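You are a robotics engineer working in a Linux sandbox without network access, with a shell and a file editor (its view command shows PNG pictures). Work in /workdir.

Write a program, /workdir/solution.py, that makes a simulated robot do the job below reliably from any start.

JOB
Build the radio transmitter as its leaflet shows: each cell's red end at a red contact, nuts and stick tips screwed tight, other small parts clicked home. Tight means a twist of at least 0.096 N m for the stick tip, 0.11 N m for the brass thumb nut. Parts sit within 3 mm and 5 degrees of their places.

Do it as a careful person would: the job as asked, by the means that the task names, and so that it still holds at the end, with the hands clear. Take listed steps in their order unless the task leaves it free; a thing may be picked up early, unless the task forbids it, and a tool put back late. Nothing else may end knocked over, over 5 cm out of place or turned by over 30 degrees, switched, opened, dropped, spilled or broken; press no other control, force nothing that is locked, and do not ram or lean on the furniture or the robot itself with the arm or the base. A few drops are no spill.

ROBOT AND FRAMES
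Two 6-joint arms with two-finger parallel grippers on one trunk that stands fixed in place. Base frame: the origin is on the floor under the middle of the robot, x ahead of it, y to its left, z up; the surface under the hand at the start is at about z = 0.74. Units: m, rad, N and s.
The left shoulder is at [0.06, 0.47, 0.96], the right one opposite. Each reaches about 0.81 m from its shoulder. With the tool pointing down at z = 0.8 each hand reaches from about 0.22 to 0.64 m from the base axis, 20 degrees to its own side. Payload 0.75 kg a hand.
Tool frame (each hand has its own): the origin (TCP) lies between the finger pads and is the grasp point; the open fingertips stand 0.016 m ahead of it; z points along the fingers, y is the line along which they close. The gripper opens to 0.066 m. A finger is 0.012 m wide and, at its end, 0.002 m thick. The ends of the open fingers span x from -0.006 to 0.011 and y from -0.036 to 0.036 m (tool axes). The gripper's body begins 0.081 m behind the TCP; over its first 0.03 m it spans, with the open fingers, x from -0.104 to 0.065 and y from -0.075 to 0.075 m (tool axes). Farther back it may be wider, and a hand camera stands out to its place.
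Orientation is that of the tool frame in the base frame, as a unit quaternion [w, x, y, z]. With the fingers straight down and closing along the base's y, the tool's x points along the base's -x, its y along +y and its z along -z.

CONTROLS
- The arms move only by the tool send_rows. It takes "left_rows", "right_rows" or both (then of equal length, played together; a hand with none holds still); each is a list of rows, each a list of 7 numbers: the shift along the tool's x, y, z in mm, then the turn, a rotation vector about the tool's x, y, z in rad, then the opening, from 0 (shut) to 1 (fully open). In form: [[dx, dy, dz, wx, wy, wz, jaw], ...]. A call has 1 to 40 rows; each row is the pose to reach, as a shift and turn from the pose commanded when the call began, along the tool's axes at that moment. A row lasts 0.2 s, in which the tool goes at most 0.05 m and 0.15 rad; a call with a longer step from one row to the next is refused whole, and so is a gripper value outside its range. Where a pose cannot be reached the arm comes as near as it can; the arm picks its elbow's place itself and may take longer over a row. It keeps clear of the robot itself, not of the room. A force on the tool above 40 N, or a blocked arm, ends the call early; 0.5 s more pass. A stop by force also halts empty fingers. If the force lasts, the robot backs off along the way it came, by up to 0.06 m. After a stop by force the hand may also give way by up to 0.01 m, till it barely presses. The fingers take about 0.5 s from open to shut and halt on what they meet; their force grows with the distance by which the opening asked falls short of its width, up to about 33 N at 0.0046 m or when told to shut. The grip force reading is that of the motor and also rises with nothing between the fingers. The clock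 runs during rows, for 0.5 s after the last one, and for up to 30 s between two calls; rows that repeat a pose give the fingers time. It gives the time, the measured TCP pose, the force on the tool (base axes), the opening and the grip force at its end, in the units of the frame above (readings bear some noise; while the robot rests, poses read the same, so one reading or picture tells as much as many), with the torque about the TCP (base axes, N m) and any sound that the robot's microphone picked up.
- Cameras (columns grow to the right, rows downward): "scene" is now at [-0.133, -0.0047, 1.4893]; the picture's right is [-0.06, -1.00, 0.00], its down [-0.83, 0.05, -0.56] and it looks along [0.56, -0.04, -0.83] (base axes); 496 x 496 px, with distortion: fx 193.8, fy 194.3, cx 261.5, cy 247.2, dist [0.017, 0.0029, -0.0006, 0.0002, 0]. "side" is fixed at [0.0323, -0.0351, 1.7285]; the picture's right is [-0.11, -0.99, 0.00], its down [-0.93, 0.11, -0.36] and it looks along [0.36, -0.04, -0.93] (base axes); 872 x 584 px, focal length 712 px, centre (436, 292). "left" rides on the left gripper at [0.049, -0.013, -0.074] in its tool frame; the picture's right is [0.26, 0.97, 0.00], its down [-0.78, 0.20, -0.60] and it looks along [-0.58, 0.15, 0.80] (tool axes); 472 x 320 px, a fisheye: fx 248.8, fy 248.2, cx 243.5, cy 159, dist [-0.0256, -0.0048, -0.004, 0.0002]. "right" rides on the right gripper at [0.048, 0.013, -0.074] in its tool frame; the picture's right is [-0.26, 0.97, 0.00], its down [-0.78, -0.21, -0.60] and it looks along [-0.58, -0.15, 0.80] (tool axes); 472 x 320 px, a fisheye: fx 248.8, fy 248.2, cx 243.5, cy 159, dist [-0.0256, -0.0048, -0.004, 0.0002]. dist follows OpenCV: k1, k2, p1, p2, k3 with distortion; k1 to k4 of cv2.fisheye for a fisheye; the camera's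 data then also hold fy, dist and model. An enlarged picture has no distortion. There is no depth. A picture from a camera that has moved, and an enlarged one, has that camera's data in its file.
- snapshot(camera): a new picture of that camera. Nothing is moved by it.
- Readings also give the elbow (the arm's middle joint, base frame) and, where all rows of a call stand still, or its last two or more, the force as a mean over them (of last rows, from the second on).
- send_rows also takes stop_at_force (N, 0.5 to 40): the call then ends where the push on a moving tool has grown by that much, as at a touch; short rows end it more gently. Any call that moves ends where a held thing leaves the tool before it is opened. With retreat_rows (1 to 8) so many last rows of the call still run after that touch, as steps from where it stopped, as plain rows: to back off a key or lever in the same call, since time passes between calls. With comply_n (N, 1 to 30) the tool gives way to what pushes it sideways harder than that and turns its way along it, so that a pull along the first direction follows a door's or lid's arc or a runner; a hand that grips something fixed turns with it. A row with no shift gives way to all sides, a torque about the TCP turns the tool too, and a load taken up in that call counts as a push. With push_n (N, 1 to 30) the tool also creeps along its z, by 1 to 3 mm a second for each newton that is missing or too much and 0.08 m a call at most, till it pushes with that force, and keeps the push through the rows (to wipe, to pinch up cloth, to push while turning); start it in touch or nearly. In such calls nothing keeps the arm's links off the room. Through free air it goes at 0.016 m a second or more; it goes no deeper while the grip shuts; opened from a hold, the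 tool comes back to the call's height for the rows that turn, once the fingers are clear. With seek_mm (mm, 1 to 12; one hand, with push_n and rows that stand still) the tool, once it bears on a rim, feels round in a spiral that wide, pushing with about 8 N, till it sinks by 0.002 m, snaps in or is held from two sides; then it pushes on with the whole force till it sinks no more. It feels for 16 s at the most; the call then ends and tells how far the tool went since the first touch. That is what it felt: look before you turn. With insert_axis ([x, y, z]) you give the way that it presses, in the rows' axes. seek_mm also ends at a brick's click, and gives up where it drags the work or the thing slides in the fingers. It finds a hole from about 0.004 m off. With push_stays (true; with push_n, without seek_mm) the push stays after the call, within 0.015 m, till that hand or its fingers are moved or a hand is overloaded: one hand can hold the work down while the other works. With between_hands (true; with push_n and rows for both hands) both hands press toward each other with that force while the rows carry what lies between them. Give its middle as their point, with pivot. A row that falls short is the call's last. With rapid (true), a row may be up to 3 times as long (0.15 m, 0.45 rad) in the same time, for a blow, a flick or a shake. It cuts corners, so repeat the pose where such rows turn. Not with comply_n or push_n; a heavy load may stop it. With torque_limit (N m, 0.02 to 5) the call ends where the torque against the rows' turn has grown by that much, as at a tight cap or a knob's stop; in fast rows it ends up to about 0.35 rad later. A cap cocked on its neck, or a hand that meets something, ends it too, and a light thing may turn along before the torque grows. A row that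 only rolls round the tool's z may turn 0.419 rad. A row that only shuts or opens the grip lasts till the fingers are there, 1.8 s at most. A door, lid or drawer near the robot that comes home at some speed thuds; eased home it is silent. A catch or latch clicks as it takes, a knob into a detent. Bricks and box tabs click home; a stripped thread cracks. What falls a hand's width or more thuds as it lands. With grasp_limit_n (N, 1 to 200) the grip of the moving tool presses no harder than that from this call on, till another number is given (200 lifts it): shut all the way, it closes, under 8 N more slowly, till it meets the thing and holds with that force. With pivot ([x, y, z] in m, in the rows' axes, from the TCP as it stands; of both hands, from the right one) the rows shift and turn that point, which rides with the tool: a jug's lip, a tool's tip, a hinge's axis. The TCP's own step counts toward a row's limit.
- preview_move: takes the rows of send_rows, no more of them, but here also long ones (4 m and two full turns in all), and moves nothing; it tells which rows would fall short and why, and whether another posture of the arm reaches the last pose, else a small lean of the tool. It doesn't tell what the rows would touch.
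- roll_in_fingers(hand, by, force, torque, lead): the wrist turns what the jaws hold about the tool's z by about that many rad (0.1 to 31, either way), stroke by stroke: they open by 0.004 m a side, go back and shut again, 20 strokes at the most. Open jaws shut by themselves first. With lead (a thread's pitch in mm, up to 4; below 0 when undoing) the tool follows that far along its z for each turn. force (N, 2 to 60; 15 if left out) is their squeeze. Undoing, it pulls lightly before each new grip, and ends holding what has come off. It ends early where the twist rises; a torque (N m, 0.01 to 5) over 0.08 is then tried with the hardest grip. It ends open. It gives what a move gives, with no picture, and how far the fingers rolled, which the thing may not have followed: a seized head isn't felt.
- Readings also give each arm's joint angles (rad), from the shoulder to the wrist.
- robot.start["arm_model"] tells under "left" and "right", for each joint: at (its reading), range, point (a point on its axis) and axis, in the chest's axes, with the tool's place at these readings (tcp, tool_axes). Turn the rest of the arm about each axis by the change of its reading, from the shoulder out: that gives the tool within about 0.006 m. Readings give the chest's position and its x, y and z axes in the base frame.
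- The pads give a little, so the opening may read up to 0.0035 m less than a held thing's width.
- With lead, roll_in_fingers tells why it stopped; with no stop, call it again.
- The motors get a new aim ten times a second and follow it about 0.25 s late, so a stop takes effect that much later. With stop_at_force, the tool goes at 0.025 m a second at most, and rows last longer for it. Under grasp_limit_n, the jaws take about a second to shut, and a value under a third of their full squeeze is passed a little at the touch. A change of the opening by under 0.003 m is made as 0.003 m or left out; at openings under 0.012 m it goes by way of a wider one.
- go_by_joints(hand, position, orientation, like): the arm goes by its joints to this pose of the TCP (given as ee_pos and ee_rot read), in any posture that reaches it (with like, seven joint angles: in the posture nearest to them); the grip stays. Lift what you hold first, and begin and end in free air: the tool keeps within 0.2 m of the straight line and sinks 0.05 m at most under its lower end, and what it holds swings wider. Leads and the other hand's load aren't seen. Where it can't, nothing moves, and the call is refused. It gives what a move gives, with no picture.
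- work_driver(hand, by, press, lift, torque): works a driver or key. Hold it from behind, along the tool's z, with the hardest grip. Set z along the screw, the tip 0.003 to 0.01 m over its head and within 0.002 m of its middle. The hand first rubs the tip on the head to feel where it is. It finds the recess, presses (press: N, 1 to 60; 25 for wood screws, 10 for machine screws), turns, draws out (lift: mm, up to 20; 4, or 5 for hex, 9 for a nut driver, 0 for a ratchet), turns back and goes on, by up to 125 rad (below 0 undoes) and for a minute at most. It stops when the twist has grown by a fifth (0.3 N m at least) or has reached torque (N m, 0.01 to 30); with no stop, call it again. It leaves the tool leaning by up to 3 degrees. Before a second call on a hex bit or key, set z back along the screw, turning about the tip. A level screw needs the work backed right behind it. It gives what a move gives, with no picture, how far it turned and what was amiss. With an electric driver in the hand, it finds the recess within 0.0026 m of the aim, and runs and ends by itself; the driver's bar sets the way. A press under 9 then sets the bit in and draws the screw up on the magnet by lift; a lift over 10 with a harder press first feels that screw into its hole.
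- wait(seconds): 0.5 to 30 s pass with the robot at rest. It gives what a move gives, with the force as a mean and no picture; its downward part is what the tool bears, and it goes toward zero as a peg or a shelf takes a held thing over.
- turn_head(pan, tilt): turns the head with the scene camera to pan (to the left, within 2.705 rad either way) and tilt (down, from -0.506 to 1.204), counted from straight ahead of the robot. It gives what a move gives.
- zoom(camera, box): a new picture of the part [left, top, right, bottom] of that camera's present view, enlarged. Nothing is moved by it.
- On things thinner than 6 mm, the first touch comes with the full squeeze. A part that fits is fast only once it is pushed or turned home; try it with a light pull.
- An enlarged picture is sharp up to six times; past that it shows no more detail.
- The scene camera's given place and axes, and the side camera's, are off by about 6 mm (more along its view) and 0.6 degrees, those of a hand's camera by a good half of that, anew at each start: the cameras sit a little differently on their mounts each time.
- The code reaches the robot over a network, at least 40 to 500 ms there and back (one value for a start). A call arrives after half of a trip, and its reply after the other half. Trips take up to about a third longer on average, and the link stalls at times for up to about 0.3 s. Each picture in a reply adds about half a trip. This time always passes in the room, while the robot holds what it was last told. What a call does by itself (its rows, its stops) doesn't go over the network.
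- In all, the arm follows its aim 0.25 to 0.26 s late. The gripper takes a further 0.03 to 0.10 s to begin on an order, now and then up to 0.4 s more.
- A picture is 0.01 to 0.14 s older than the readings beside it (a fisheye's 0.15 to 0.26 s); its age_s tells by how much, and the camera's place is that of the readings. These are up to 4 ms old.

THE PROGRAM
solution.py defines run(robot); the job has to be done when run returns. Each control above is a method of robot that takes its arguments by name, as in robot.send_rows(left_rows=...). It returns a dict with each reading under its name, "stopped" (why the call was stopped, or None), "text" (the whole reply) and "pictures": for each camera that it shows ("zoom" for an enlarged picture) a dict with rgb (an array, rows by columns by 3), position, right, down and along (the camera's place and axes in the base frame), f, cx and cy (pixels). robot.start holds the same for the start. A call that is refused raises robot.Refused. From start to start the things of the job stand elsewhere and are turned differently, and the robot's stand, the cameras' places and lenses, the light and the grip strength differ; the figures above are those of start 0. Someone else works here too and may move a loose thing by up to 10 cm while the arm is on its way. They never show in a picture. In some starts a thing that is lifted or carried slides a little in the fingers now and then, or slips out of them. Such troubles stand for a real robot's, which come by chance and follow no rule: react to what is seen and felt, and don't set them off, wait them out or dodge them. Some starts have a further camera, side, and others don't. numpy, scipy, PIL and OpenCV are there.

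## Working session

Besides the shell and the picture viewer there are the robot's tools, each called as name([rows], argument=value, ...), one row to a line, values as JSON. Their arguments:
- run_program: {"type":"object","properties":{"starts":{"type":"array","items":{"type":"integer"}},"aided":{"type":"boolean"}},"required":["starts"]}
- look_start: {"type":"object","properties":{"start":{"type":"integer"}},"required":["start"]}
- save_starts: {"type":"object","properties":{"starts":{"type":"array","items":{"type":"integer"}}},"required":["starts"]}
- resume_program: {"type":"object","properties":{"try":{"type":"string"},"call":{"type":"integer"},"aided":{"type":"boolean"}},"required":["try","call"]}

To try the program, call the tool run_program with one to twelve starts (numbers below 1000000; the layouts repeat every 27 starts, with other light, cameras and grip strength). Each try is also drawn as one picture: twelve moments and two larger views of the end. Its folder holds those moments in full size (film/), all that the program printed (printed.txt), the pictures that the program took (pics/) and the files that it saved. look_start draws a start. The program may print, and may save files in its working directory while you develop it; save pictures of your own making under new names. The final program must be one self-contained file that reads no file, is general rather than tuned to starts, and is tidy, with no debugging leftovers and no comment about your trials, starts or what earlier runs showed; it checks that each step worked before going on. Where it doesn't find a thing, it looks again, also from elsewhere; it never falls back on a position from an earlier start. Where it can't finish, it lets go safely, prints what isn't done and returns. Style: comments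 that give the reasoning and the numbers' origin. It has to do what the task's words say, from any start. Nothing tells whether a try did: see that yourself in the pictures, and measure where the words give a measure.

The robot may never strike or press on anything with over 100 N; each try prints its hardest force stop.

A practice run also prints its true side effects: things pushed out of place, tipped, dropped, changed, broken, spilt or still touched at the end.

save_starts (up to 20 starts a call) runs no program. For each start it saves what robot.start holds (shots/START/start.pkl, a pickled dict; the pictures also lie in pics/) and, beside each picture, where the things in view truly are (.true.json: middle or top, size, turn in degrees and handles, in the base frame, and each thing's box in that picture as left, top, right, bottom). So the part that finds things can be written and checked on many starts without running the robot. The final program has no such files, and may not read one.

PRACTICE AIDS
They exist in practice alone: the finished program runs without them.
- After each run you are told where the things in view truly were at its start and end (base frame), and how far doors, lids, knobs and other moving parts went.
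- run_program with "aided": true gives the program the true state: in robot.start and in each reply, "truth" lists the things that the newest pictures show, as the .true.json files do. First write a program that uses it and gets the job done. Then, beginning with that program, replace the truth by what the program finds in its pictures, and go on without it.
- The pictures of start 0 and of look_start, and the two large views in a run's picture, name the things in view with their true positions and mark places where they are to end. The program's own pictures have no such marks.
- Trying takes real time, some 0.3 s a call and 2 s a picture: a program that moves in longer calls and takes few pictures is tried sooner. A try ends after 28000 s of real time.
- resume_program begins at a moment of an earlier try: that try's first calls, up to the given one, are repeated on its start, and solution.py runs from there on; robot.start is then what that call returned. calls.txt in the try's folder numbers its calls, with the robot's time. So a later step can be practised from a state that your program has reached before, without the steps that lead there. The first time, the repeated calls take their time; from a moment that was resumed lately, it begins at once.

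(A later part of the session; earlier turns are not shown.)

```bash
cd /workdir && sed -n 2312,2540p solution.py; for d in runs/061_* runs/062_*; do echo "$d $(cut -d' ' -f4- $d/calls.txt | sort | uniq -c | sort -rn | awk '{$1=$1};1' | tr '\n' ';' | cut -c1-300)"; done
```

```text
class Job(Fitter):
    def __init__(self, robot):
        super().__init__(robot)
        self.shaken, self.trouble = False, None     # whether the last step ended in trouble, and the last one met

    def attempt(self, step, *arguments):
        """Do a step, from a safe state; False if it met trouble."""
        try:
            if self.shaken:
                self.recover()
            self.shaken = False
            step(*arguments)
        except (Trouble, self.robot.Refused, ValueError) as trouble:     # the last: a fit to a hopeless picture
            self.shaken, self.trouble = True, trouble
            for hand in self.hands:
                hand.mishaps.append(hand.T)
        return not self.shaken

    def recover(self):
        """Leave what is held in its seat or where it came from, and take the hands clear."""
        for hand in self.hands:
            hand.call('wait', seconds=0.5)
        hold = self.hold
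        if hold and hold.hand.width > 2 and self.lodged(Part(hold.kind, hold.T)) is None:
            # Should the way back fail as well, the part is set down wherever it is then.
            tool, hold.origin = hold.origin, None
            if tool is None:
                corners = apply(hold.hand.T, hold.corners)
                tool = shifted(hold.hand.T, -(corners[:, 2] - self.terrain().under(corners)).min() * EZ)
            self.travel(hold.hand, shifted(tool, 30 * EZ), hold.corners)
            self.put(tool)
        elif hold and hold.hand.width > 2:
            self.let_go()
        self.hold = None
        for hand in self.hands:
            if hand.opening < hand.width - 1:
                hand.relax()
                hand.set_jaws(hand.width + 8, 3)
        self.park()

    def prepare(self):
        frame = self.find_board()
        self.find_leaflet()
        for hand in self.hands:
            hand.model = Calibration(hand.side, inv(frame) @ pose(SHOULDERS[hand.side]))
        self.overview()
        case = self.case
        for hand in self.hands:
            self.calibrate(hand)
        self.overview()
        if self.case is not case:
            raise Trouble('the case has moved while the arms were measured on it')

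    def secure(self):
        """Move inwards what lies along the board's front edge, where the first jolt could roll it off the table."""
        self.overview()
        for part in sorted(self.loose, key=lambda part: part.kind.radius):
            if not part.kind.symmetry and abs(part.T[1, 2]) > 0.8 and abs(part.middle[0] - BOARD_X[0]) < 7:
                self.move_aside(part)

    def bring_in_reach(self):
        """If a seat or a part behind the case is hard to reach, draw the case nearer, by less than 5 cm."""
        if not self.of_kind(COVER):
            self.search(COVER)
        now = case_price(self.hands, self.room(), self.case, self.loose)
        if now > 1.5:
            places = [pose(about_z(bearing * DEG) @ EX * distance, about_z(turn * DEG))
                      for distance in (25, 38) for bearing in (150, 180) for turn in (0, 7)]
            prices = [case_price(self.hands, self.room(), place, self.loose) + 0.02 * np.linalg.norm(place[:3, 3])
                      for place in places]
            if min(prices) < now:
                self.slide_case(places[np.argmin(prices)])

    # ---- choosing ----

    def free_seats(self, kind):
        return [seat for seat in kind.seats
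                if not any(part.kind is kind and np.linalg.norm(part.T[:3, 3] - seat[:3, 3]) < 10 for part in self.fitted)]

    def lodged(self, part):
        """The free seat in which a loose part stands, past its rim; None if it stands in none."""
        for seat in self.free_seats(part.kind):
            off = gap(nearest_twin(self.case @ seat, part.T, part.kind.symmetry), part.T)
            if np.hypot(*off[:2]) < 3.5 and -4 < off[2] < part.kind.entry - 0.5 and np.linalg.norm(off[3:]) < 10 * DEG:
                return seat
        return None

    def in_the_way(self, part, seat, plan):
        """The loose parts that lie on that seat, keep the hand from it, or would be hard to take once this part is in it."""
        home, found = self.case @ seat, []
        seated = [(part.kind.mesh, home)]
        for other in self.loose:
            if other is not part and np.linalg.norm(other.middle - home[:3, 3]) < 140 + part.kind.radius:
                now, then = (hardship(self.hands, self.terrain(other, extra=extra), other.kind, other.T)
                             for extra in ((), seated))
                covered = terrain_of(seated).under(apply(other.T, skin(other.kind.pieces, 5)), -2).max() > 0
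                freed = Plan(self.hands, self.terrain(part, other), part.kind, home) if plan.least > 5 else plan
                if covered or freed.least < plan.least - 2 or then > np.clip(now + 0.5, 1, 2.5):
                    found.append(other)
        return found

    def choose(self, kind):
        """The part of this kind and the seat that are the least trouble, the plan, and what is in the way."""
        options = []
        for part, seat in itertools.product(self.of_kind(kind), self.free_seats(kind)):
            plan = Plan(self.hands, self.terrain(part), kind, self.case @ seat)
            others = self.in_the_way(part, seat, plan)
            options.append((plan.best_grip(part.T, self.terrain(part), self.rng)[0] + 3 * len(others), part, seat, plan, others))
        return min(options, key=lambda option: option[0])[1:]

    def hides_case(self, part):
        """Whether this is the cover and it lies on the case; beside it, their middles are at least 132 mm apart."""
        return part.kind is COVER and np.hypot(*(part.middle - self.case[:3, 3])[:2]) < 130

    def nearer_hand(self, part):
        return min(self.hands, key=lambda hand: np.linalg.norm(part.middle - hand.model.base[:3, 3]))

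    # ---- fitting ----

    def carry(self, part, plan):
        """Take a part one step along a plan; gives it where it is let go, the hand, and whether that is its seat."""
        kind = part.kind
        price, hand = plan.best_grip(part.T, self.terrain(part), self.rng)[:2]
        hand = hand if np.isfinite(price) else self.nearer_hand(part)
        if kind is COVER and not self.hides_case(part):
            self.measure_case(hand)
        self.measure(part, hand)
        price, hand, part.T, G, width = plan.best_grip(part.T, self.terrain(part), self.rng)
        if not np.isfinite(price):
            self.shove(part)
            raise Trouble(f'there is no way to take the {kind.name}')
        self.take(hand, part, G, width)
        hold = self.hold
        for _ in range(3):
            price, T, is_seat = plan.best_release(hold, centred(kind, G, width))
            if not np.isfinite(price):
                raise Trouble(f'the {kind.name} cannot be set down as it is held')
            corners = hold.corners
            self.travel(hand, shifted(T @ hold.G, (kind.entry + 16 if is_seat else 25) * EZ), corners)
            self.look_at_hold()
            if np.abs(hold.corners - corners).max() < 2:        # or else it has slid on the way
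                break
        if not is_seat:
            return self.put(T @ hold.G), hand, False
        self.seat(inv(self.case) @ T)
        return self.let_go(), hand, True

    def move_aside(self, part, extra=()):
        """Set a part down where there is room, also for these extra things, and where it has a good way to its seat."""
        plan = Plan(self.hands, self.terrain(part, extra=extra), part.kind, self.case @ self.free_seats(part.kind)[0])
        plan.bar_seat()
        self.carry(part, plan)

    def finish(self, part, hand, seat):
        """Bring a part that stands in its seat home and see that it is; False if it has to come out again."""
        kind = part.kind
        for looks in (1, 2, 3, 4):
            if not self.examine(part, hand, seat) and not part.fast:
                self.loose.remove(part)
                raise Trouble(f'the {kind.name} is not in its seat')
            # Of the 3 mm and 5 degrees that are allowed, about a third is kept for the cameras' error.
            distance, angle = mismatch(self.case @ seat, part.T, kind.symmetry)
            home, proud = distance < 2 and angle < 3.5 * DEG, part.T[2, 3] - seat[2, 3]
            # Heights are seen to 0.4 mm; a thread that seemed tight a whole turn above its seat is tried again.
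            if kind.twist and proud > 0.9 and looks < 3:
                part.fast = False
            if home and (part.fast or not (kind.clicks or kind.twist)):
                break
            if looks == 4:
                # What is all the way down after being pressed or turned so often is left as it is.
                if not (part.fast or (kind.clicks or kind.twist) and home and proud < 0.9):
                    return False
                print(f'Doubtful: the {kind.name} seems {distance:.1f} mm and {angle / DEG:.0f} degrees off,',
                      'though it is fast.' if part.fast else 'but was not felt to go home.')
            elif not part.fast:
                if self.lodged(part) is None:
                    return False
                if kind.twist or kind.clicks:
                    hand = self.screw(part, seat) if kind.twist else self.press(part, seat)
        self.loose.remove(part)
        self.fitted.append(Part(kind, nearest_twin(seat, inv(self.case) @ part.T, kind.symmetry)))
        for hand in self.hands:
            hand.mishaps.clear()
        return True

    def fit_one(self, kind):
        """Bring a loose part of this kind home, or else move aside one that is in its way."""
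        if all(self.lodged(part) is None for part in self.of_kind(kind)):
            self.overview()
        if not self.of_kind(kind):
            self.search(kind)
        for part in self.of_kind(kind):
            seat = self.lodged(part)
            if seat is not None and self.finish(part, self.nearer_hand(part), seat):
                return
        part, seat, plan, others = self.choose(kind)
        if others:
            self.move_aside(others[0], [(kind.mesh, self.case @ seat)])
            return
        for _ in range(5):
            if self.hides_case(part):       # which may have moved under it, and has to be seen first
                self.move_aside(part)
                return
            part, hand, seated = self.carry(part, plan)
            if seated and self.finish(part, hand, seat):
                return

    def build(self):
        if not any(self.attempt(self.prepare) for _ in range(3)):
            return
        for step in (self.secure, self.bring_in_reach):
            any(self.attempt(step) for _ in range(3))
        for kind in LEAFLET:
            for _ in range(8 + 6 * len(kind.seats)):
                if self.missing(kind):
                    self.attempt(self.fit_one, kind)
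            if self.missing(kind):      # the later steps rest on this one
                return


def run(robot):
    job = Job(robot)
    job.build()
    any(job.attempt(job.park) for _ in range(3))
    undone = [f'{job.missing(kind)} x {kind.name}' for kind in LEAFLET if job.missing(kind)]
    print(f'Not done: {", ".join(undone)}. The last trouble: {job.trouble}.' if undone else 'The transmitter is built.')
runs/061_start521 1957 send_rows;344 zoom;22 go_by_joints;1 turn_head;1 snapshot;
runs/061_start522 1971 send_rows;343 zoom;24 go_by_joints;1 turn_head;1 snapshot;
runs/061_start525 2014 send_rows;385 zoom;26 go_by_joints;6 wait;1 turn_head;1 snapshot;
runs/061_start526 2095 send_rows;366 zoom;25 go_by_joints;1 turn_head;1 snapshot;
runs/061_start527 1968 send_rows;356 zoom;24 go_by_joints;4 wait;1 turn_head;1 snapshot;
runs/061_start528 1908 send_rows;338 zoom;22 go_by_joints;1 turn_head;1 snapshot;
runs/062_start529 1993 send_rows;364 zoom;25 go_by_joints;6 wait;1 turn_head;1 snapshot;
runs/062_start530 1966 send_rows;363 zoom;24 go_by_joints;2 wait;1 turn_head;1 snapshot;
runs/062_start531 2185 send_rows;374 zoom;23 go_by_joints;1 turn_head;1 snapshot;
runs/062_start532 2104 send_rows;360 zoom;23 go_by_joints;1 turn_head;1 snapshot;
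runs/062_start533 2006 send_rows;361 zoom;25 go_by_joints;2 wait;1 turn_head;1 snapshot;
runs/062_start536 1943 send_rows;339 zoom;22 go_by_joints;1 turn_head;1 snapshot;
runs/062_start538 2193 send_rows;378 zoom;23 go_by_joints;2 wait;1 turn_head;1 snapshot;
```

```bash
cd /workdir && cat > /tmp/rec.py <<'EOF'
import glob, re, os, cv2, numpy as np
rows=[]
for d in sorted(glob.glob('runs/061_*')+glob.glob('runs/062_*')):
    calls=[l.split() for l in open(d+'/calls.txt')]
    waits=[int(c[0]) for c in calls if c[3]=='wait'][::2]
    pics=sorted((int(os.path.basename(p).split('_')[0]),p) for p in glob.glob(d+'/pics/*_zoom.png'))
    for w in waits:
        print(d,w,calls[w-1][1],[ (c[0],c[3][:4]) for c in calls[w-8:w]])
        before=[p for p in pics if p[0]<w][-5:]
        ims=[]
        for n,p in before:
            im=cv2.resize(cv2.imread(p),(250,200),interpolation=cv2.INTER_AREA)
            cv2.putText(im,f'{d[-3:]} {n}/{w}',(3,14),0,0.5,(0,255,255),1)
            ims.append(im)
        rows.append(np.hstack(ims))
cv2.imwrite('/tmp/rec1.png',np.vstack(rows[:6])); cv2.imwrite('/tmp/rec2.png',np.vstack(rows[6:]))
EOF
python3 /tmp/rec.py
```

```text
runs/061_start525 136 290.2 [('129', 'send'), ('130', 'send'), ('131', 'send'), ('132', 'zoom'), ('133', 'send'), ('134', 'send'), ('135', 'send'), ('136', 'wait')]
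runs/061_start525 374 718.2 [('367', 'zoom'), ('368', 'send'), ('369', 'send'), ('370', 'send'), ('371', 'send'), ('372', 'send'), ('373', 'zoom'), ('374', 'wait')]
runs/061_start525 437 837.1 [('430', 'send'), ('431', 'send'), ('432', 'send'), ('433', 'send'), ('434', 'send'), ('435', 'send'), ('436', 'zoom'), ('437', 'wait')]
runs/061_start527 246 401.9 [('239', 'zoom'), ('240', 'send'), ('241', 'send'), ('242', 'send'), ('243', 'send'), ('244', 'send'), ('245', 'zoom'), ('246', 'wait')]
runs/061_start527 525 840.4 [('518', 'send'), ('519', 'send'), ('520', 'send'), ('521', 'send'), ('522', 'send'), ('523', 'send'), ('524', 'send'), ('525', 'wait')]
runs/062_start529 573 942.9 [('566', 'send'), ('567', 'send'), ('568', 'send'), ('569', 'send'), ('570', 'send'), ('571', 'zoom'), ('572', 'send'), ('573', 'wait')]
runs/062_start529 599 990.1 [('592', 'send'), ('593', 'send'), ('594', 'send'), ('595', 'send'), ('596', 'send'), ('597', 'zoom'), ('598', 'send'), ('599', 'wait')]
runs/062_start529 2056 3427.1 [('2049', 'send'), ('2050', 'zoom'), ('2051', 'send'), ('2052', 'send'), ('2053', 'send'), ('2054', 'send'), ('2055', 'zoom'), ('2056', 'wait')]
runs/062_start530 1633 2533.2 [('1626', 'send'), ('1627', 'send'), ('1628', 'zoom'), ('1629', 'send'), ('1630', 'send'), ('1631', 'send'), ('1632', 'zoom'), ('1633', 'wait')]
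runs/062_start533 386 599.1 [('379', 'send'), ('380', 'send'), ('381', 'send'), ('382', 'zoom'), ('383', 'send'), ('384', 'send'), ('385', 'send'), ('386', 'wait')]
runs/062_start538 292 495.3 [('285', 'send'), ('286', 'send'), ('287', 'send'), ('288', 'send'), ('289', 'send'), ('290', 'zoom'), ('291', 'zoom'), ('292', 'wait')]
```

View /tmp/rec1.png

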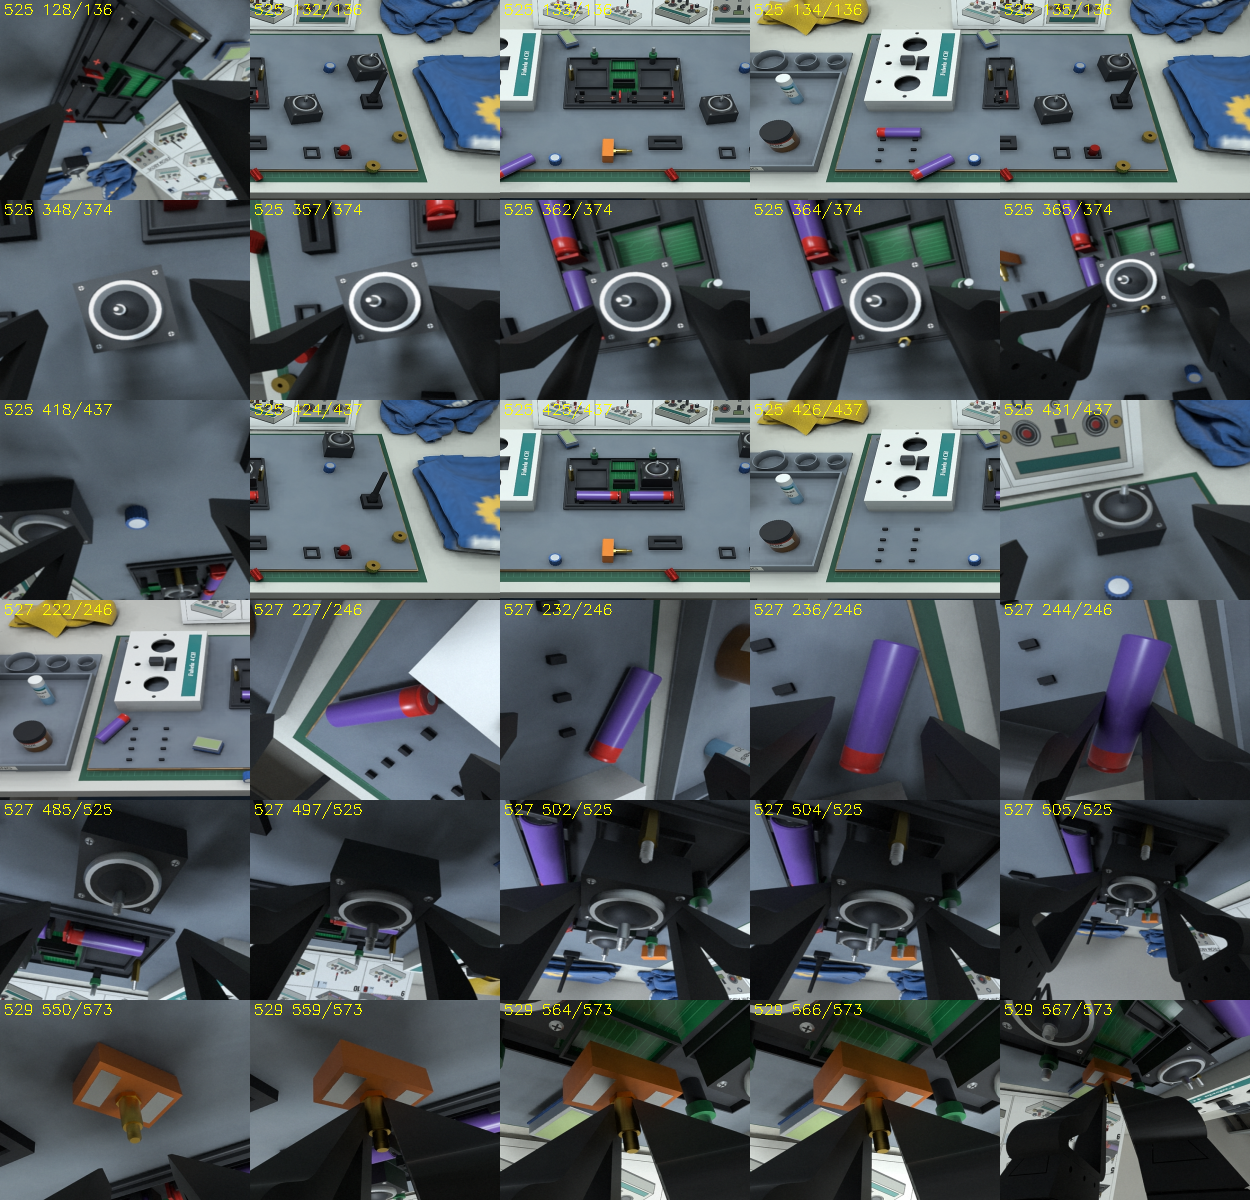

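View /tmp/rec2.png

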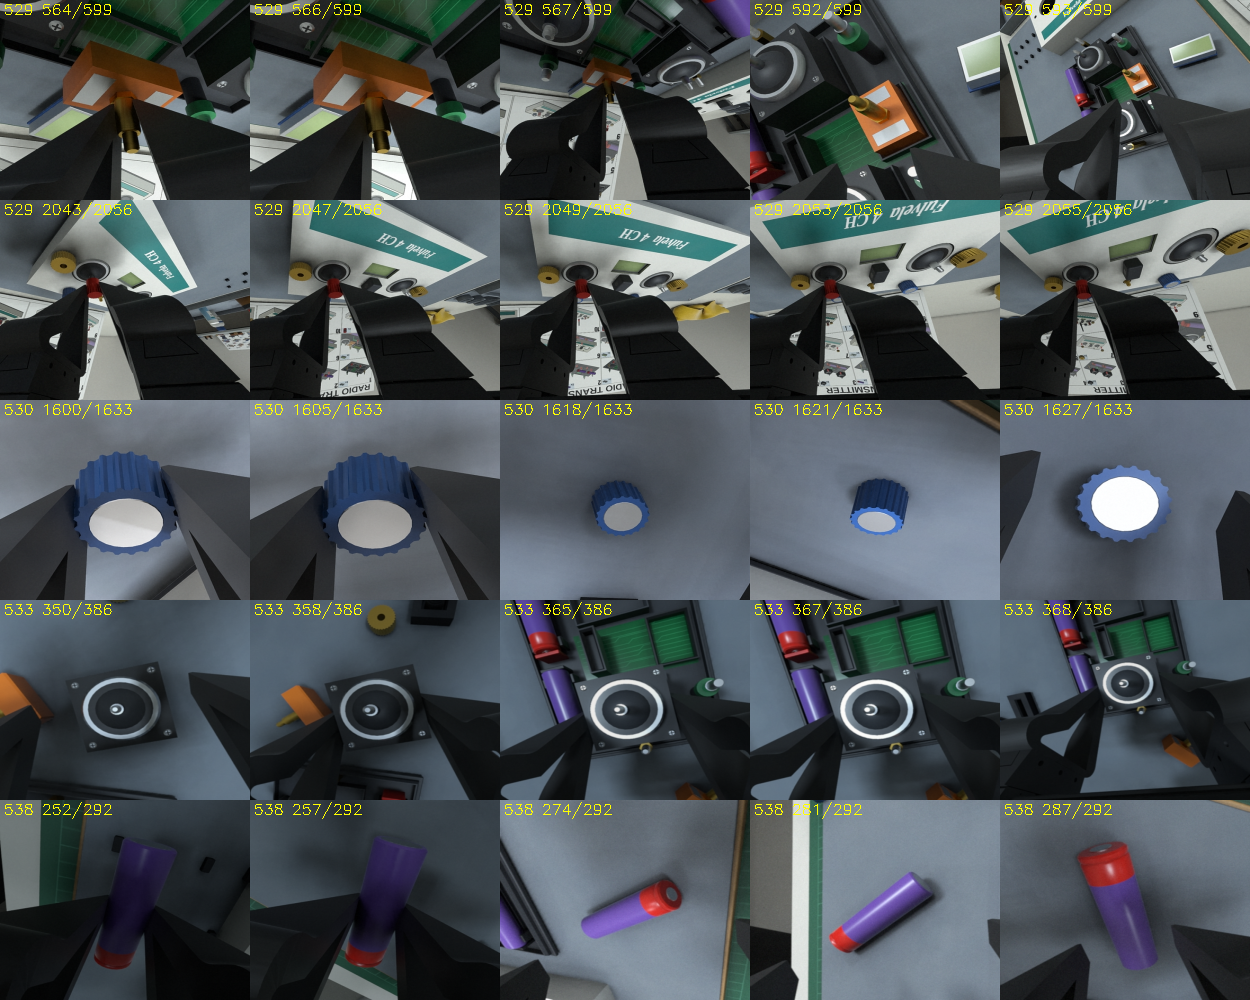

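```bash
cd /workdir && cat > /tmp/rec.py <<'EOF'
import glob, re, os, cv2, numpy as np
rows=[]
for d in sorted(glob.glob('runs/061_*')+glob.glob('runs/062_*')):
    calls=[l.split() for l in open(d+'/calls.txt')]
    waits=[int(c[0]) for c in calls if c[3]=='wait'][::2]
    zooms=[int(c[0]) for c in calls if c[3]=='zoom']
    pics=[p for _,p in sorted((int(os.path.basename(p).split('_')[0]),p) for p in glob.glob(d+'/pics/*_zoom.png'))]
    if waits: print(d,len(zooms),len(pics))
    pics=list(zip(zooms,pics))
    for w in waits:
        sel=[p for p in pics if p[0]<w][-3:]+[p for p in pics if p[0]>w][:3]
        ims=[]
        for n,p in sel:
            im=cv2.resize(cv2.imread(p),(250,200),interpolation=cv2.INTER_AREA)
            cv2.putText(im,f'{d[-3:]} {n}/{w}',(3,14),0,0.5,(0,255,255),1)
            ims.append(im)
        rows.append(np.hstack(ims))
cv2.imwrite('/tmp/rec1.png',np.vstack(rows[:6])); cv2.imwrite('/tmp/rec2.png',np.vstack(rows[6:]))
EOF
python3 /tmp/rec.py; sed -n 120,140p runs/061_start525/calls.txt; ls runs/061_start525/pics | grep png | sort -n | sed -n 25,45p | tr '\n' ' '
```

```text
runs/061_start525 385 385
runs/061_start527 356 356
runs/062_start529 364 364
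runs/062_start530 363 363
runs/062_start533 361 361
runs/062_start538 378 378
120 262.9 s send_rows
121 267.1 s send_rows
122 269.1 s send_rows
123 270.4 s send_rows
124 270.8 s zoom
125 272.6 s send_rows
126 273.8 s send_rows
127 275.1 s send_rows
128 276.4 s send_rows
129 278.1 s send_rows
130 280.0 s send_rows
131 281.3 s send_rows
132 281.7 s zoom
133 283.3 s send_rows
134 287.2 s send_rows
135 288.9 s send_rows
136 290.2 s wait
137 291.6 s wait
138 292.7 s go_by_joints
139 296.8 s send_rows
140 298.9 s send_rows
084_zoom.png 089_zoom.png 094_zoom.png 103_zoom.png 108_zoom.png 113_zoom.png 116_zoom.png 121_zoom.png 128_zoom.png 132_zoom.png 133_zoom.png 134_zoom.png 135_zoom.png 137_zoom.png 138_zoom.png 141_zoom.png 146_zoom.png 152_zoom.png 160_zoom.png 172_zoom.png 173_zoom.png 
```

View /tmp/rec1.png

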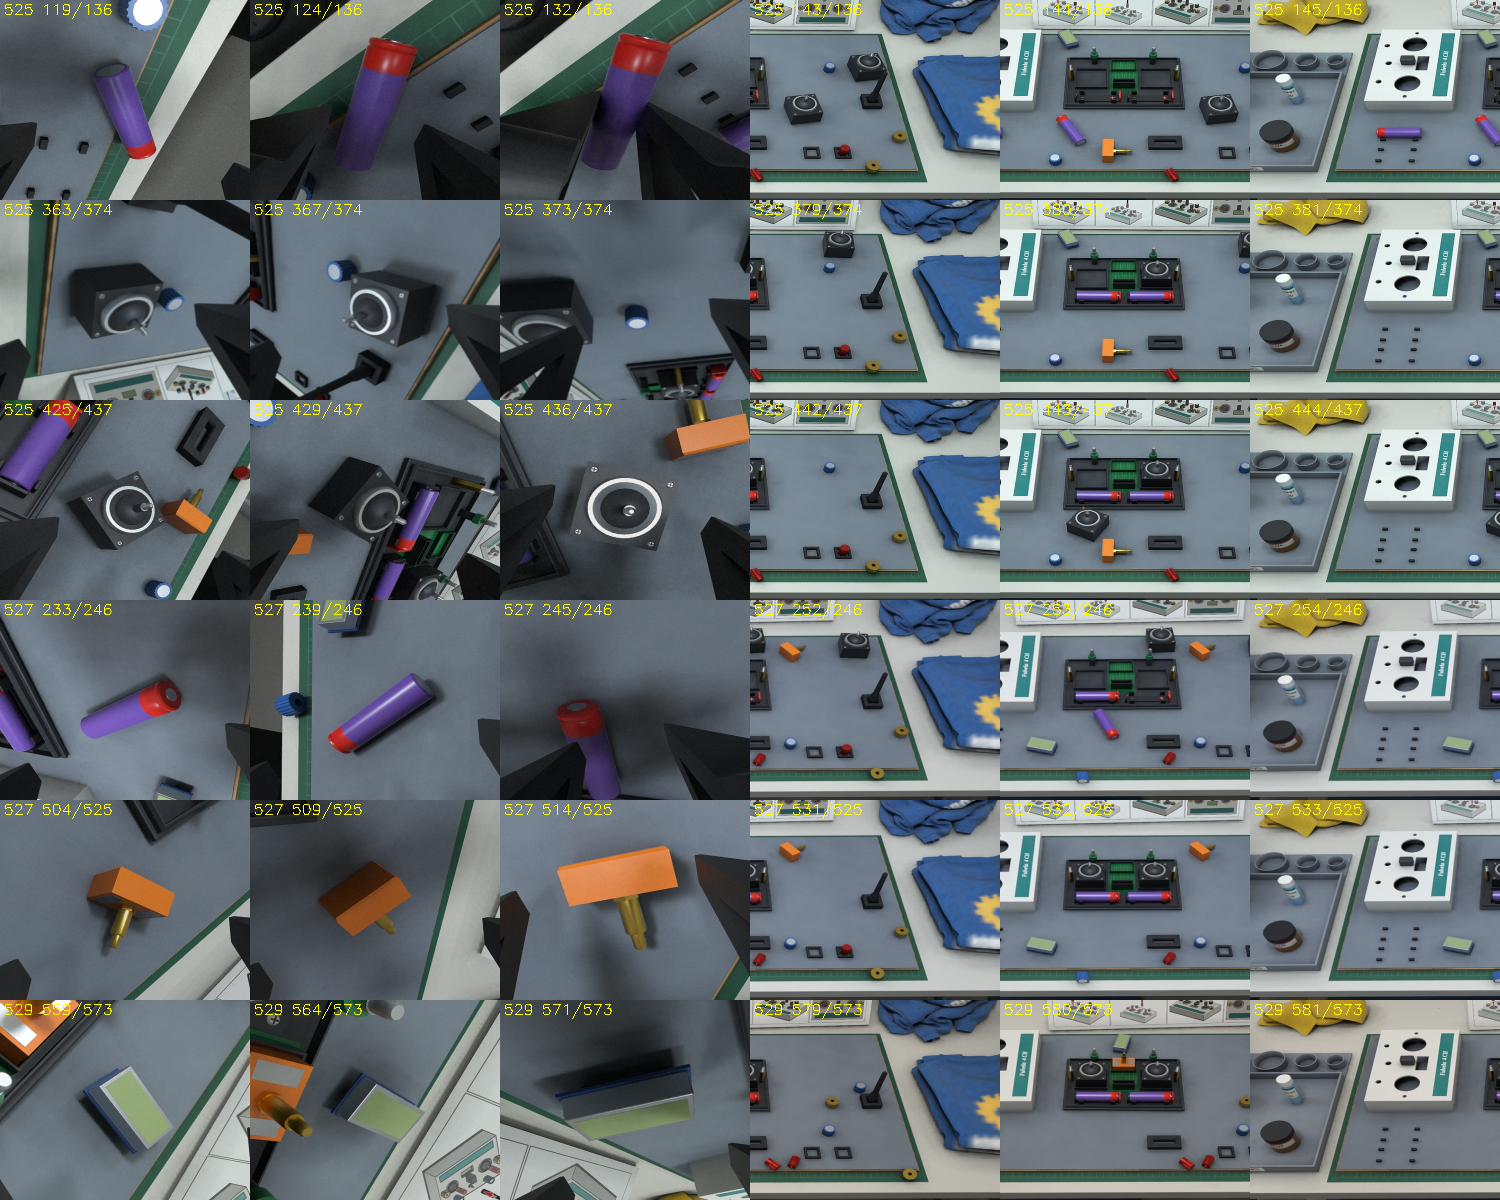

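View /tmp/rec2.png

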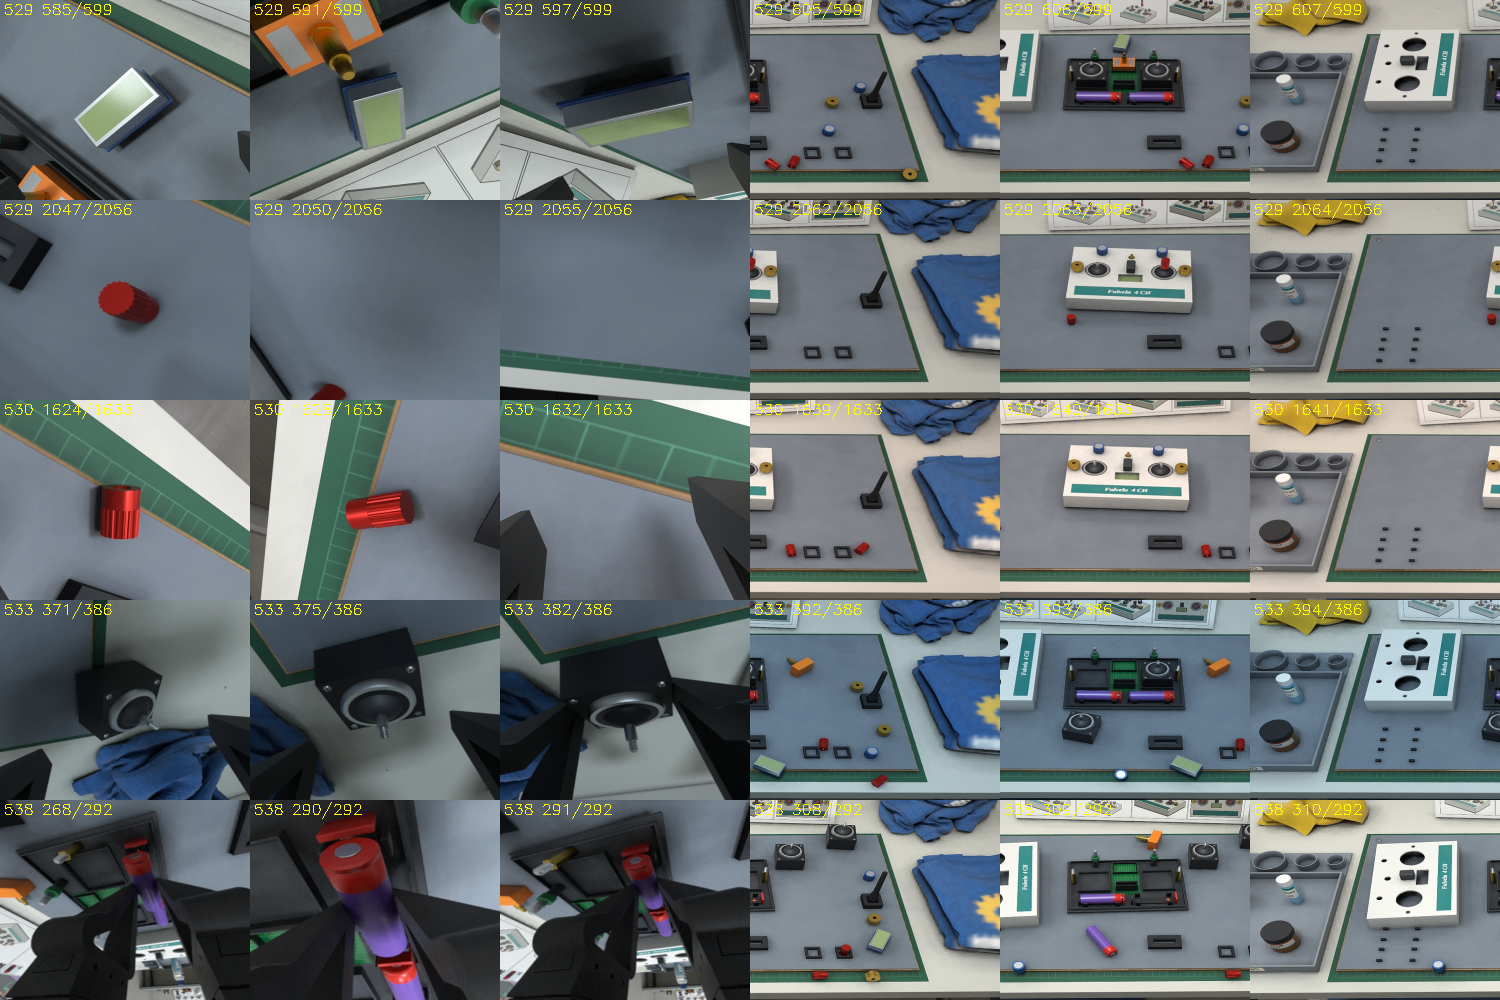

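run_program(starts=[543,534,537,539,544,540,523])

```text
start 543: the program ran to its end; ended at 5670 s after 3362 calls; force stops 0; side effects: none; picture: runs/063_start543/film.png
truly, at the start (base frame, m): stick unit middle [0.68, -0.185, 0.776], turned -85.0 degrees; stick unit middle [0.68, -0.267, 0.776], turned -94.0 degrees; transmitter cover middle [0.61, 0.185, 0.773], turned 0.0 degrees; lithium cell middle [0.412, 0.129, 0.757], turned 81.0 degrees; stick tip middle [0.398, -0.124, 0.755], turned -110.0 degrees; trim knob middle [0.399, -0.174, 0.756], turned -180.0 degrees; brass thumb nut middle [0.433, -0.293, 0.754], turned -91.0 degrees; lithium cell middle [0.428, 0.254, 0.757], turned 124.0 degrees; stick tip middle [0.452, -0.195, 0.755], turned 155.0 degrees; trim knob middle [0.631, -0.247, 0.756], turned -15.0 degrees; brass thumb nut middle [0.48, -0.304, 0.754], turned 93.0 degrees; display module middle [0.463, 0.124, 0.757], turned -112.0 degrees; radio module middle [0.543, -0.342, 0.761], turned 175.0 degrees; transmitter aerial middle [0.535, -0.275, 0.794], turned -90.0 degrees; grey project board middle [0.555, -0.02, 0.75], turned -90.0 degrees; folded club t-shirt middle [0.53, -0.468, 0.771], turned -89.0 degrees
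truly, at the end (base frame, m): stick unit middle [0.572, 0.013, 0.782], turned -112.0 degrees; stick unit middle [0.534, -0.084, 0.782], turned -22.0 degrees; transmitter cover middle [0.548, -0.033, 0.779], turned -111.0 degrees; lithium cell middle [0.492, -0.056, 0.766], turned -111.0 degrees; stick tip middle [0.572, 0.013, 0.814], turned 94.0 degrees; trim knob middle [0.612, -0.007, 0.797], turned -134.0 degrees; brass thumb nut middle [0.583, 0.043, 0.794], turned 64.0 degrees; lithium cell middle [0.521, 0.021, 0.766], turned -111.0 degrees; stick tip middle [0.534, -0.084, 0.814], turned 116.0 degrees; trim knob middle [0.578, -0.096, 0.797], turned -39.0 degrees; brass thumb nut middle [0.523, -0.114, 0.794], turned 155.0 degrees; display module middle [0.536, -0.029, 0.773], turned -111.0 degrees; radio module middle [0.587, -0.048, 0.776], turned 69.0 degrees; transmitter aerial middle [0.587, -0.048, 0.835], turned 12.0 degrees; dusting brush middle [0.44, 0.465, 0.783], turned -90.0 degrees; flux jar middle [0.445, 0.365, 0.765], turned -90.0 degrees
The transmitter is built.

start 534: the program ran to its end; ended at 4212 s after 2597 calls; force stops 0; side effects: none; picture: runs/063_start534/film.png
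truly, at the start (base frame, m): stick unit middle [0.568, -0.271, 0.776], turned 116.0 degrees; stick unit middle [0.671, -0.328, 0.776], turned -69.0 degrees; transmitter cover middle [0.56, 0.135, 0.773], turned 0.0 degrees; lithium cell middle [0.331, 0.1, 0.756], turned -179.0 degrees; stick tip middle [0.348, -0.16, 0.755], turned -64.0 degrees; trim knob middle [0.521, -0.347, 0.756], turned -43.0 degrees; brass thumb nut middle [0.308, -0.299, 0.746], turned -134.0 degrees; lithium cell middle [0.392, 0.062, 0.757], turned 178.0 degrees; stick tip middle [0.37, -0.265, 0.758], turned -90.0 degrees; trim knob middle [0.325, -0.212, 0.748], turned 41.0 degrees; brass thumb nut middle [0.453, -0.287, 0.754], turned 47.0 degrees; display module middle [0.363, -0.099, 0.757], turned 75.0 degrees; radio module middle [0.632, -0.098, 0.76], turned 85.0 degrees; transmitter aerial middle [0.485, -0.325, 0.794], turned -90.0 degrees; folded club t-shirt middle [0.48, -0.518, 0.771], turned -89.0 degrees; folded club t-shirt middle [0.488, -0.513, 0.75], turned -91.0 degrees
truly, at the end (base frame, m): stick unit middle [0.477, 0.012, 0.782], turned 103.0 degrees; stick unit middle [0.502, -0.088, 0.782], turned 13.0 degrees; transmitter cover middle [0.484, -0.039, 0.779], turned -76.0 degrees; lithium cell middle [0.451, -0.09, 0.766], turned -76.0 degrees; stick tip middle [0.477, 0.012, 0.814], turned 169.0 degrees; trim knob middle [0.521, 0.02, 0.797], turned -23.0 degrees; brass thumb nut middle [0.469, 0.044, 0.794], turned -46.0 degrees; lithium cell middle [0.431, -0.01, 0.766], turned -75.0 degrees; stick tip middle [0.502, -0.088, 0.814], turned -33.0 degrees; trim knob middle [0.545, -0.073, 0.797], turned -105.0 degrees; brass thumb nut middle [0.51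, -0.119, 0.794], turned 90.0 degrees; display module middle [0.472, -0.042, 0.773], turned -76.0 degrees; radio module middle [0.524, -0.029, 0.776], turned 104.0 degrees; transmitter aerial middle [0.524, -0.029, 0.835], turned -2.0 degrees; dusting brush middle [0.39, 0.415, 0.783], turned -90.0 degrees; flux jar middle [0.395, 0.315, 0.765], turned -90.0 degrees
The transmitter is built.

start 537: the program ran to its end; ended at 4263 s after 2656 calls; force stops 0; side effects: none; picture: runs/063_start537/film.png
truly, at the start (base frame, m): stick unit middle [0.608, -0.206, 0.776], turned 98.0 degrees; stick unit middle [0.67, -0.34, 0.776], turned 46.0 degrees; transmitter cover middle [0.56, 0.135, 0.773], turned 0.0 degrees; lithium cell middle [0.338, 0.107, 0.757], turned 92.0 degrees; stick tip middle [0.376, -0.192, 0.755], turned 85.0 degrees; trim knob middle [0.52, -0.358, 0.756], turned 105.0 degrees; brass thumb nut middle [0.36, -0.299, 0.754], turned -54.0 degrees; lithium cell middle [0.393, 0.072, 0.757], turned -23.0 degrees; stick tip middle [0.37, -0.265, 0.758], turned -90.0 degrees; trim knob middle [0.553, -0.285, 0.756], turned 24.0 degrees; brass thumb nut middle [0.433, -0.348, 0.754], turned -133.0 degrees; display module middle [0.453, -0.266, 0.757], turned 175.0 degrees; radio module middle [0.39, -0.02, 0.76], turned 144.0 degrees; transmitter aerial middle [0.485, -0.325, 0.794], turned -90.0 degrees; grey project board middle [0.505, -0.07, 0.75], turned -90.0 degrees; transmitter case middle [0.535, -0.07, 0.773], turned -90.0 degrees
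truly, at the end (base frame, m): stick unit middle [0.493, -0.009, 0.782], turned -175.0 degrees; stick unit middle [0.501, -0.112, 0.782], turned 95.0 degrees; transmitter cover middle [0.491, -0.061, 0.779], turned -85.0 degrees; lithium cell middle [0.451, -0.106, 0.767], turned -85.0 degrees; stick tip middle [0.493, -0.009, 0.814], turned -112.0 degrees; trim knob middle [0.546, -0.105, 0.797], turned -9.0 degrees; brass thumb nut middle [0.49, 0.023, 0.794], turned -168.0 degrees; lithium cell middle [0.444, -0.024, 0.766], turned -85.0 degrees; stick tip middle [0.501, -0.112, 0.814], turned 2.0 degrees; trim knob middle [0.538, -0.009, 0.797], turned -46.0 degrees; brass thumb nut middle [0.504, -0.144, 0.794], turned 174.0 degrees; display module middle [0.479, -0.062, 0.774], turned -85.0 degrees; radio module middle [0.533, -0.058, 0.776], turned -85.0 degrees; transmitter aerial middle [0.533, -0.058, 0.835], turned -3.0 degrees; dusting brush middle [0.39, 0.415, 0.783], turned -90.0 degrees; alcohol bottle middle [0.495, 0.42, 0.788], turned -90.0 degrees
The transmitter is built.

start 539: the program ran to its end; ended at 3977 s after 2327 calls; force stops 0; side effects: none; picture: runs/063_start539/film.png
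truly, at the start (base frame, m): stick unit middle [0.506, -0.258, 0.776], turned 81.0 degrees; stick unit middle [0.636, -0.345, 0.775], turned -73.0 degrees; transmitter cover middle [0.498, 0.136, 0.773], turned 89.0 degrees; lithium cell middle [0.296, 0.02, 0.757], turned -88.0 degrees; stick tip middle [0.278, -0.24, 0.751], turned 154.0 degrees; trim knob middle [0.302, -0.147, 0.756], turned -102.0 degrees; brass thumb nut middle [0.294, -0.295, 0.754], turned 8.0 degrees; lithium cell middle [0.36, 0.145, 0.757], turned 90.0 degrees; stick tip middle [0.32, -0.265, 0.758], turned -90.0 degrees; trim knob middle [0.266, -0.1, 0.748], turned 91.0 degrees; brass thumb nut middle [0.403, -0.322, 0.754], turned -114.0 degrees; display module middle [0.311, -0.202, 0.757], turned 9.0 degrees; radio module middle [0.483, -0.325, 0.76], turned -31.0 degrees; transmitter aerial middle [0.435, -0.325, 0.794], turned -90.0 degrees; grey project board middle [0.455, -0.07, 0.75], turned -90.0 degrees; transmitter case middle [0.485, -0.07, 0.773], turned -90.0 degrees
truly, at the end (base frame, m): stick unit middle [0.47, -0.128, 0.782], turned 97.0 degrees; stick unit middle [0.456, -0.025, 0.782], turned 6.0 degrees; transmitter cover middle [0.457, -0.078, 0.779], turned -83.0 degrees; lithium cell middle [0.419, -0.124, 0.766], turned -82.0 degrees; stick tip middle [0.456, -0.025, 0.814], turned 171.0 degrees; trim knob middle [0.514, -0.119, 0.797], turned -20.0 degrees; brass thumb nut middle [0.452, 0.006, 0.794], turned -83.0 degrees; lithium cell middle [0.408, -0.043, 0.766], turned -82.0 degrees; stick tip middle [0.47, -0.128, 0.814], turned 46.0 degrees; trim knob middle [0.501, -0.023, 0.797], turned 67.0 degrees; brass thumb nut middle [0.474, -0.16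, 0.794], turned 146.0 degrees; display module middle [0.445, -0.079, 0.773], turned -83.0 degrees; radio module middle [0.499, -0.072, 0.776], turned -83.0 degrees; transmitter aerial middle [0.499, -0.072, 0.835], turned -24.0 degrees; dusting brush middle [0.34, 0.415, 0.783], turned -90.0 degrees; alcohol bottle middle [0.445, 0.42, 0.788], turned -90.0 degrees
The transmitter is built.

start 544: the program ran to its end; ended at 4153 s after 2478 calls; force stops 0; side effects: none; picture: runs/063_start544/film.png
truly, at the start (base frame, m): stick unit middle [0.592, -0.149, 0.776], turned 18.0 degrees; stick unit middle [0.58, -0.267, 0.776], turned -94.0 degrees; transmitter cover middle [0.479, 0.205, 0.773], turned 1.0 degrees; lithium cell middle [0.34, 0.097, 0.757], turned -36.0 degrees; stick tip middle [0.294, -0.181, 0.755], turned 35.0 degrees; trim knob middle [0.425, -0.143, 0.756], turned 23.0 degrees; brass thumb nut middle [0.311, -0.288, 0.754], turned -160.0 degrees; lithium cell middle [0.36, 0.195, 0.757], turned 90.0 degrees; stick tip middle [0.362, -0.247, 0.755], turned 149.0 degrees; trim knob middle [0.263, -0.14, 0.749], turned -90.0 degrees; brass thumb nut middle [0.481, -0.286, 0.754], turned -169.0 degrees; display module middle [0.516, -0.227, 0.757], turned 53.0 degrees; radio module middle [0.587, 0.026, 0.76], turned -72.0 degrees; transmitter aerial middle [0.435, -0.275, 0.794], turned -90.0 degrees; grey project board middle [0.455, -0.02, 0.75], turned -90.0 degrees; transmitter case middle [0.485, -0.02, 0.773], turned -90.0 degrees
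truly, at the end (base frame, m): stick unit middle [0.488, 0.033, 0.782], turned -95.0 degrees; stick unit middle [0.481, -0.071, 0.782], turned -94.0 degrees; transmitter cover middle [0.479, -0.019, 0.779], turned -94.0 degrees; lithium cell middle [0.438, 0.025, 0.767], turned -95.0 degrees; stick tip middle [0.488, 0.033, 0.814], turned -120.0 degrees; trim knob middle [0.526, -0.071, 0.797], turned -20.0 degrees; brass thumb nut middle [0.491, 0.064, 0.794], turned 116.0 degrees; lithium cell middle [0.432, -0.056, 0.766], turned -94.0 degrees; stick tip middle [0.481, -0.071, 0.814], turned -158.0 degrees; trim knob middle [0.533, 0.025, 0.797], turned 50.0 degrees; brass thumb nut middle [0.478, -0.103, 0.794], turned 74.0 degrees; display module middle [0.467, -0.018, 0.773], turned -95.0 degrees; radio module middle [0.521, -0.022, 0.776], turned -95.0 degrees; transmitter aerial middle [0.521, -0.022, 0.835], turned -26.0 degrees; dusting brush middle [0.34, 0.465, 0.783], turned -90.0 degrees; alcohol bottle middle [0.445, 0.47, 0.788], turned -90.0 degrees
The transmitter is built.

start 540: the program ran to its end; ended at 4511 s after 2359 calls; force stops 0; side effects: none; picture: runs/063_start540/film.png
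truly, at the start (base frame, m): stick unit middle [0.496, -0.273, 0.776], turned -136.0 degrees; stick unit middle [0.566, -0.212, 0.776], turned -177.0 degrees; transmitter cover middle [0.51, 0.185, 0.773], turned 0.0 degrees; lithium cell middle [0.337, 0.114, 0.757], turned -77.0 degrees; stick tip middle [0.349, -0.157, 0.754], turned 111.0 degrees; trim knob middle [0.584, 0.046, 0.756], turned 93.0 degrees; brass thumb nut middle [0.297, -0.303, 0.754], turned -154.0 degrees; lithium cell middle [0.372, 0.259, 0.757], turned 41.0 degrees; stick tip middle [0.32, -0.215, 0.758], turned -90.0 degrees; trim knob middle [0.527, -0.156, 0.756], turned -172.0 degrees; brass thumb nut middle [0.37, -0.265, 0.754], turned -90.0 degrees; display module middle [0.273, -0.13, 0.754], turned 31.0 degrees; radio module middle [0.587, -0.104, 0.76], turned -40.0 degrees; transmitter aerial middle [0.435, -0.275, 0.794], turned -90.0 degrees; folded club t-shirt middle [0.43, -0.468, 0.771], turned -89.0 degrees; folded club t-shirt middle [0.438, -0.463, 0.75], turned -91.0 degrees
truly, at the end (base frame, m): stick unit middle [0.49, 0.018, 0.782], turned -95.0 degrees; stick unit middle [0.483, -0.086, 0.782], turned 175.0 degrees; transmitter cover middle [0.481, -0.033, 0.779], turned -94.0 degrees; lithium cell middle [0.434, -0.072, 0.766], turned -94.0 degrees; stick tip middle [0.49, 0.018, 0.814], turned -159.0 degrees; trim knob middle [0.528, -0.085, 0.797], turned 21.0 degrees; brass thumb nut middle [0.492, 0.05, 0.794], turned 46.0 degrees; lithium cell middle [0.439, 0.01, 0.766], turned -94.0 degrees; stick tip middle [0.483, -0.086, 0.814], turned -17.0 degrees; trim knob middle [0.535, 0.011, 0.797], turned 161.0 degrees; brass thumb nut middle [0.481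, -0.118, 0.794], turned 0.0 degrees; display module middle [0.468, -0.033, 0.773], turned -94.0 degrees; radio module middle [0.522, -0.037, 0.776], turned -94.0 degrees; transmitter aerial middle [0.522, -0.037, 0.835], turned -154.0 degrees; dusting brush middle [0.34, 0.465, 0.783], turned -90.0 degrees; alcohol bottle middle [0.445, 0.47, 0.788], turned -90.0 degrees
The transmitter is built.

start 523: the program ran to its end; ended at 3538 s after 2381 calls; force stops 0; side effects: none; picture: runs/063_start523/film.png
truly, at the start (base frame, m): stick unit middle [0.589, -0.277, 0.776], turned 54.0 degrees; stick unit middle [0.48, -0.18, 0.776], turned 82.0 degrees; transmitter cover middle [0.51, 0.185, 0.773], turned 0.0 degrees; lithium cell middle [0.319, 0.061, 0.757], turned -102.0 degrees; stick tip middle [0.34, -0.181, 0.755], turned 52.0 degrees; trim knob middle [0.291, -0.035, 0.756], turned 4.0 degrees; brass thumb nut middle [0.334, -0.306, 0.754], turned 54.0 degrees; lithium cell middle [0.374, 0.125, 0.757], turned 107.0 degrees; stick tip middle [0.32, -0.215, 0.758], turned -90.0 degrees; trim knob middle [0.514, -0.304, 0.756], turned 157.0 degrees; brass thumb nut middle [0.37, -0.265, 0.754], turned -90.0 degrees; display module middle [0.403, -0.183, 0.757], turned -137.0 degrees; radio module middle [0.28, -0.089, 0.76], turned -108.0 degrees; transmitter aerial middle [0.435, -0.275, 0.794], turned -90.0 degrees; folded club t-shirt middle [0.43, -0.468, 0.771], turned -89.0 degrees; folded club t-shirt middle [0.438, -0.463, 0.75], turned -91.0 degrees
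truly, at the end (base frame, m): stick unit middle [0.468, 0.024, 0.782], turned 2.0 degrees; stick unit middle [0.474, -0.08, 0.782], turned -178.0 degrees; transmitter cover middle [0.465, -0.028, 0.779], turned -87.0 degrees; lithium cell middle [0.423, -0.071, 0.766], turned -86.0 degrees; stick tip middle [0.468, 0.024, 0.814], turned -150.0 degrees; trim knob middle [0.519, -0.073, 0.797], turned -64.0 degrees; brass thumb nut middle [0.466, 0.056, 0.794], turned 53.0 degrees; lithium cell middle [0.419, 0.011, 0.766], turned -87.0 degrees; stick tip middle [0.474, -0.08, 0.814], turned -7.0 degrees; trim knob middle [0.513, 0.023, 0.797], turned -61.0 degrees; brass thumb nut middle [0.476, -0.111, 0.794], turned -20.0 degrees; display module middle [0.453, -0.029, 0.774], turned 93.0 degrees; radio module middle [0.507, -0.026, 0.776], turned -87.0 degrees; transmitter aerial middle [0.507, -0.026, 0.835], turned 18.0 degrees; dusting brush middle [0.34, 0.465, 0.783], turned -90.0 degrees; alcohol bottle middle [0.445, 0.47, 0.788], turned -90.0 degrees
The transmitter is built.
```

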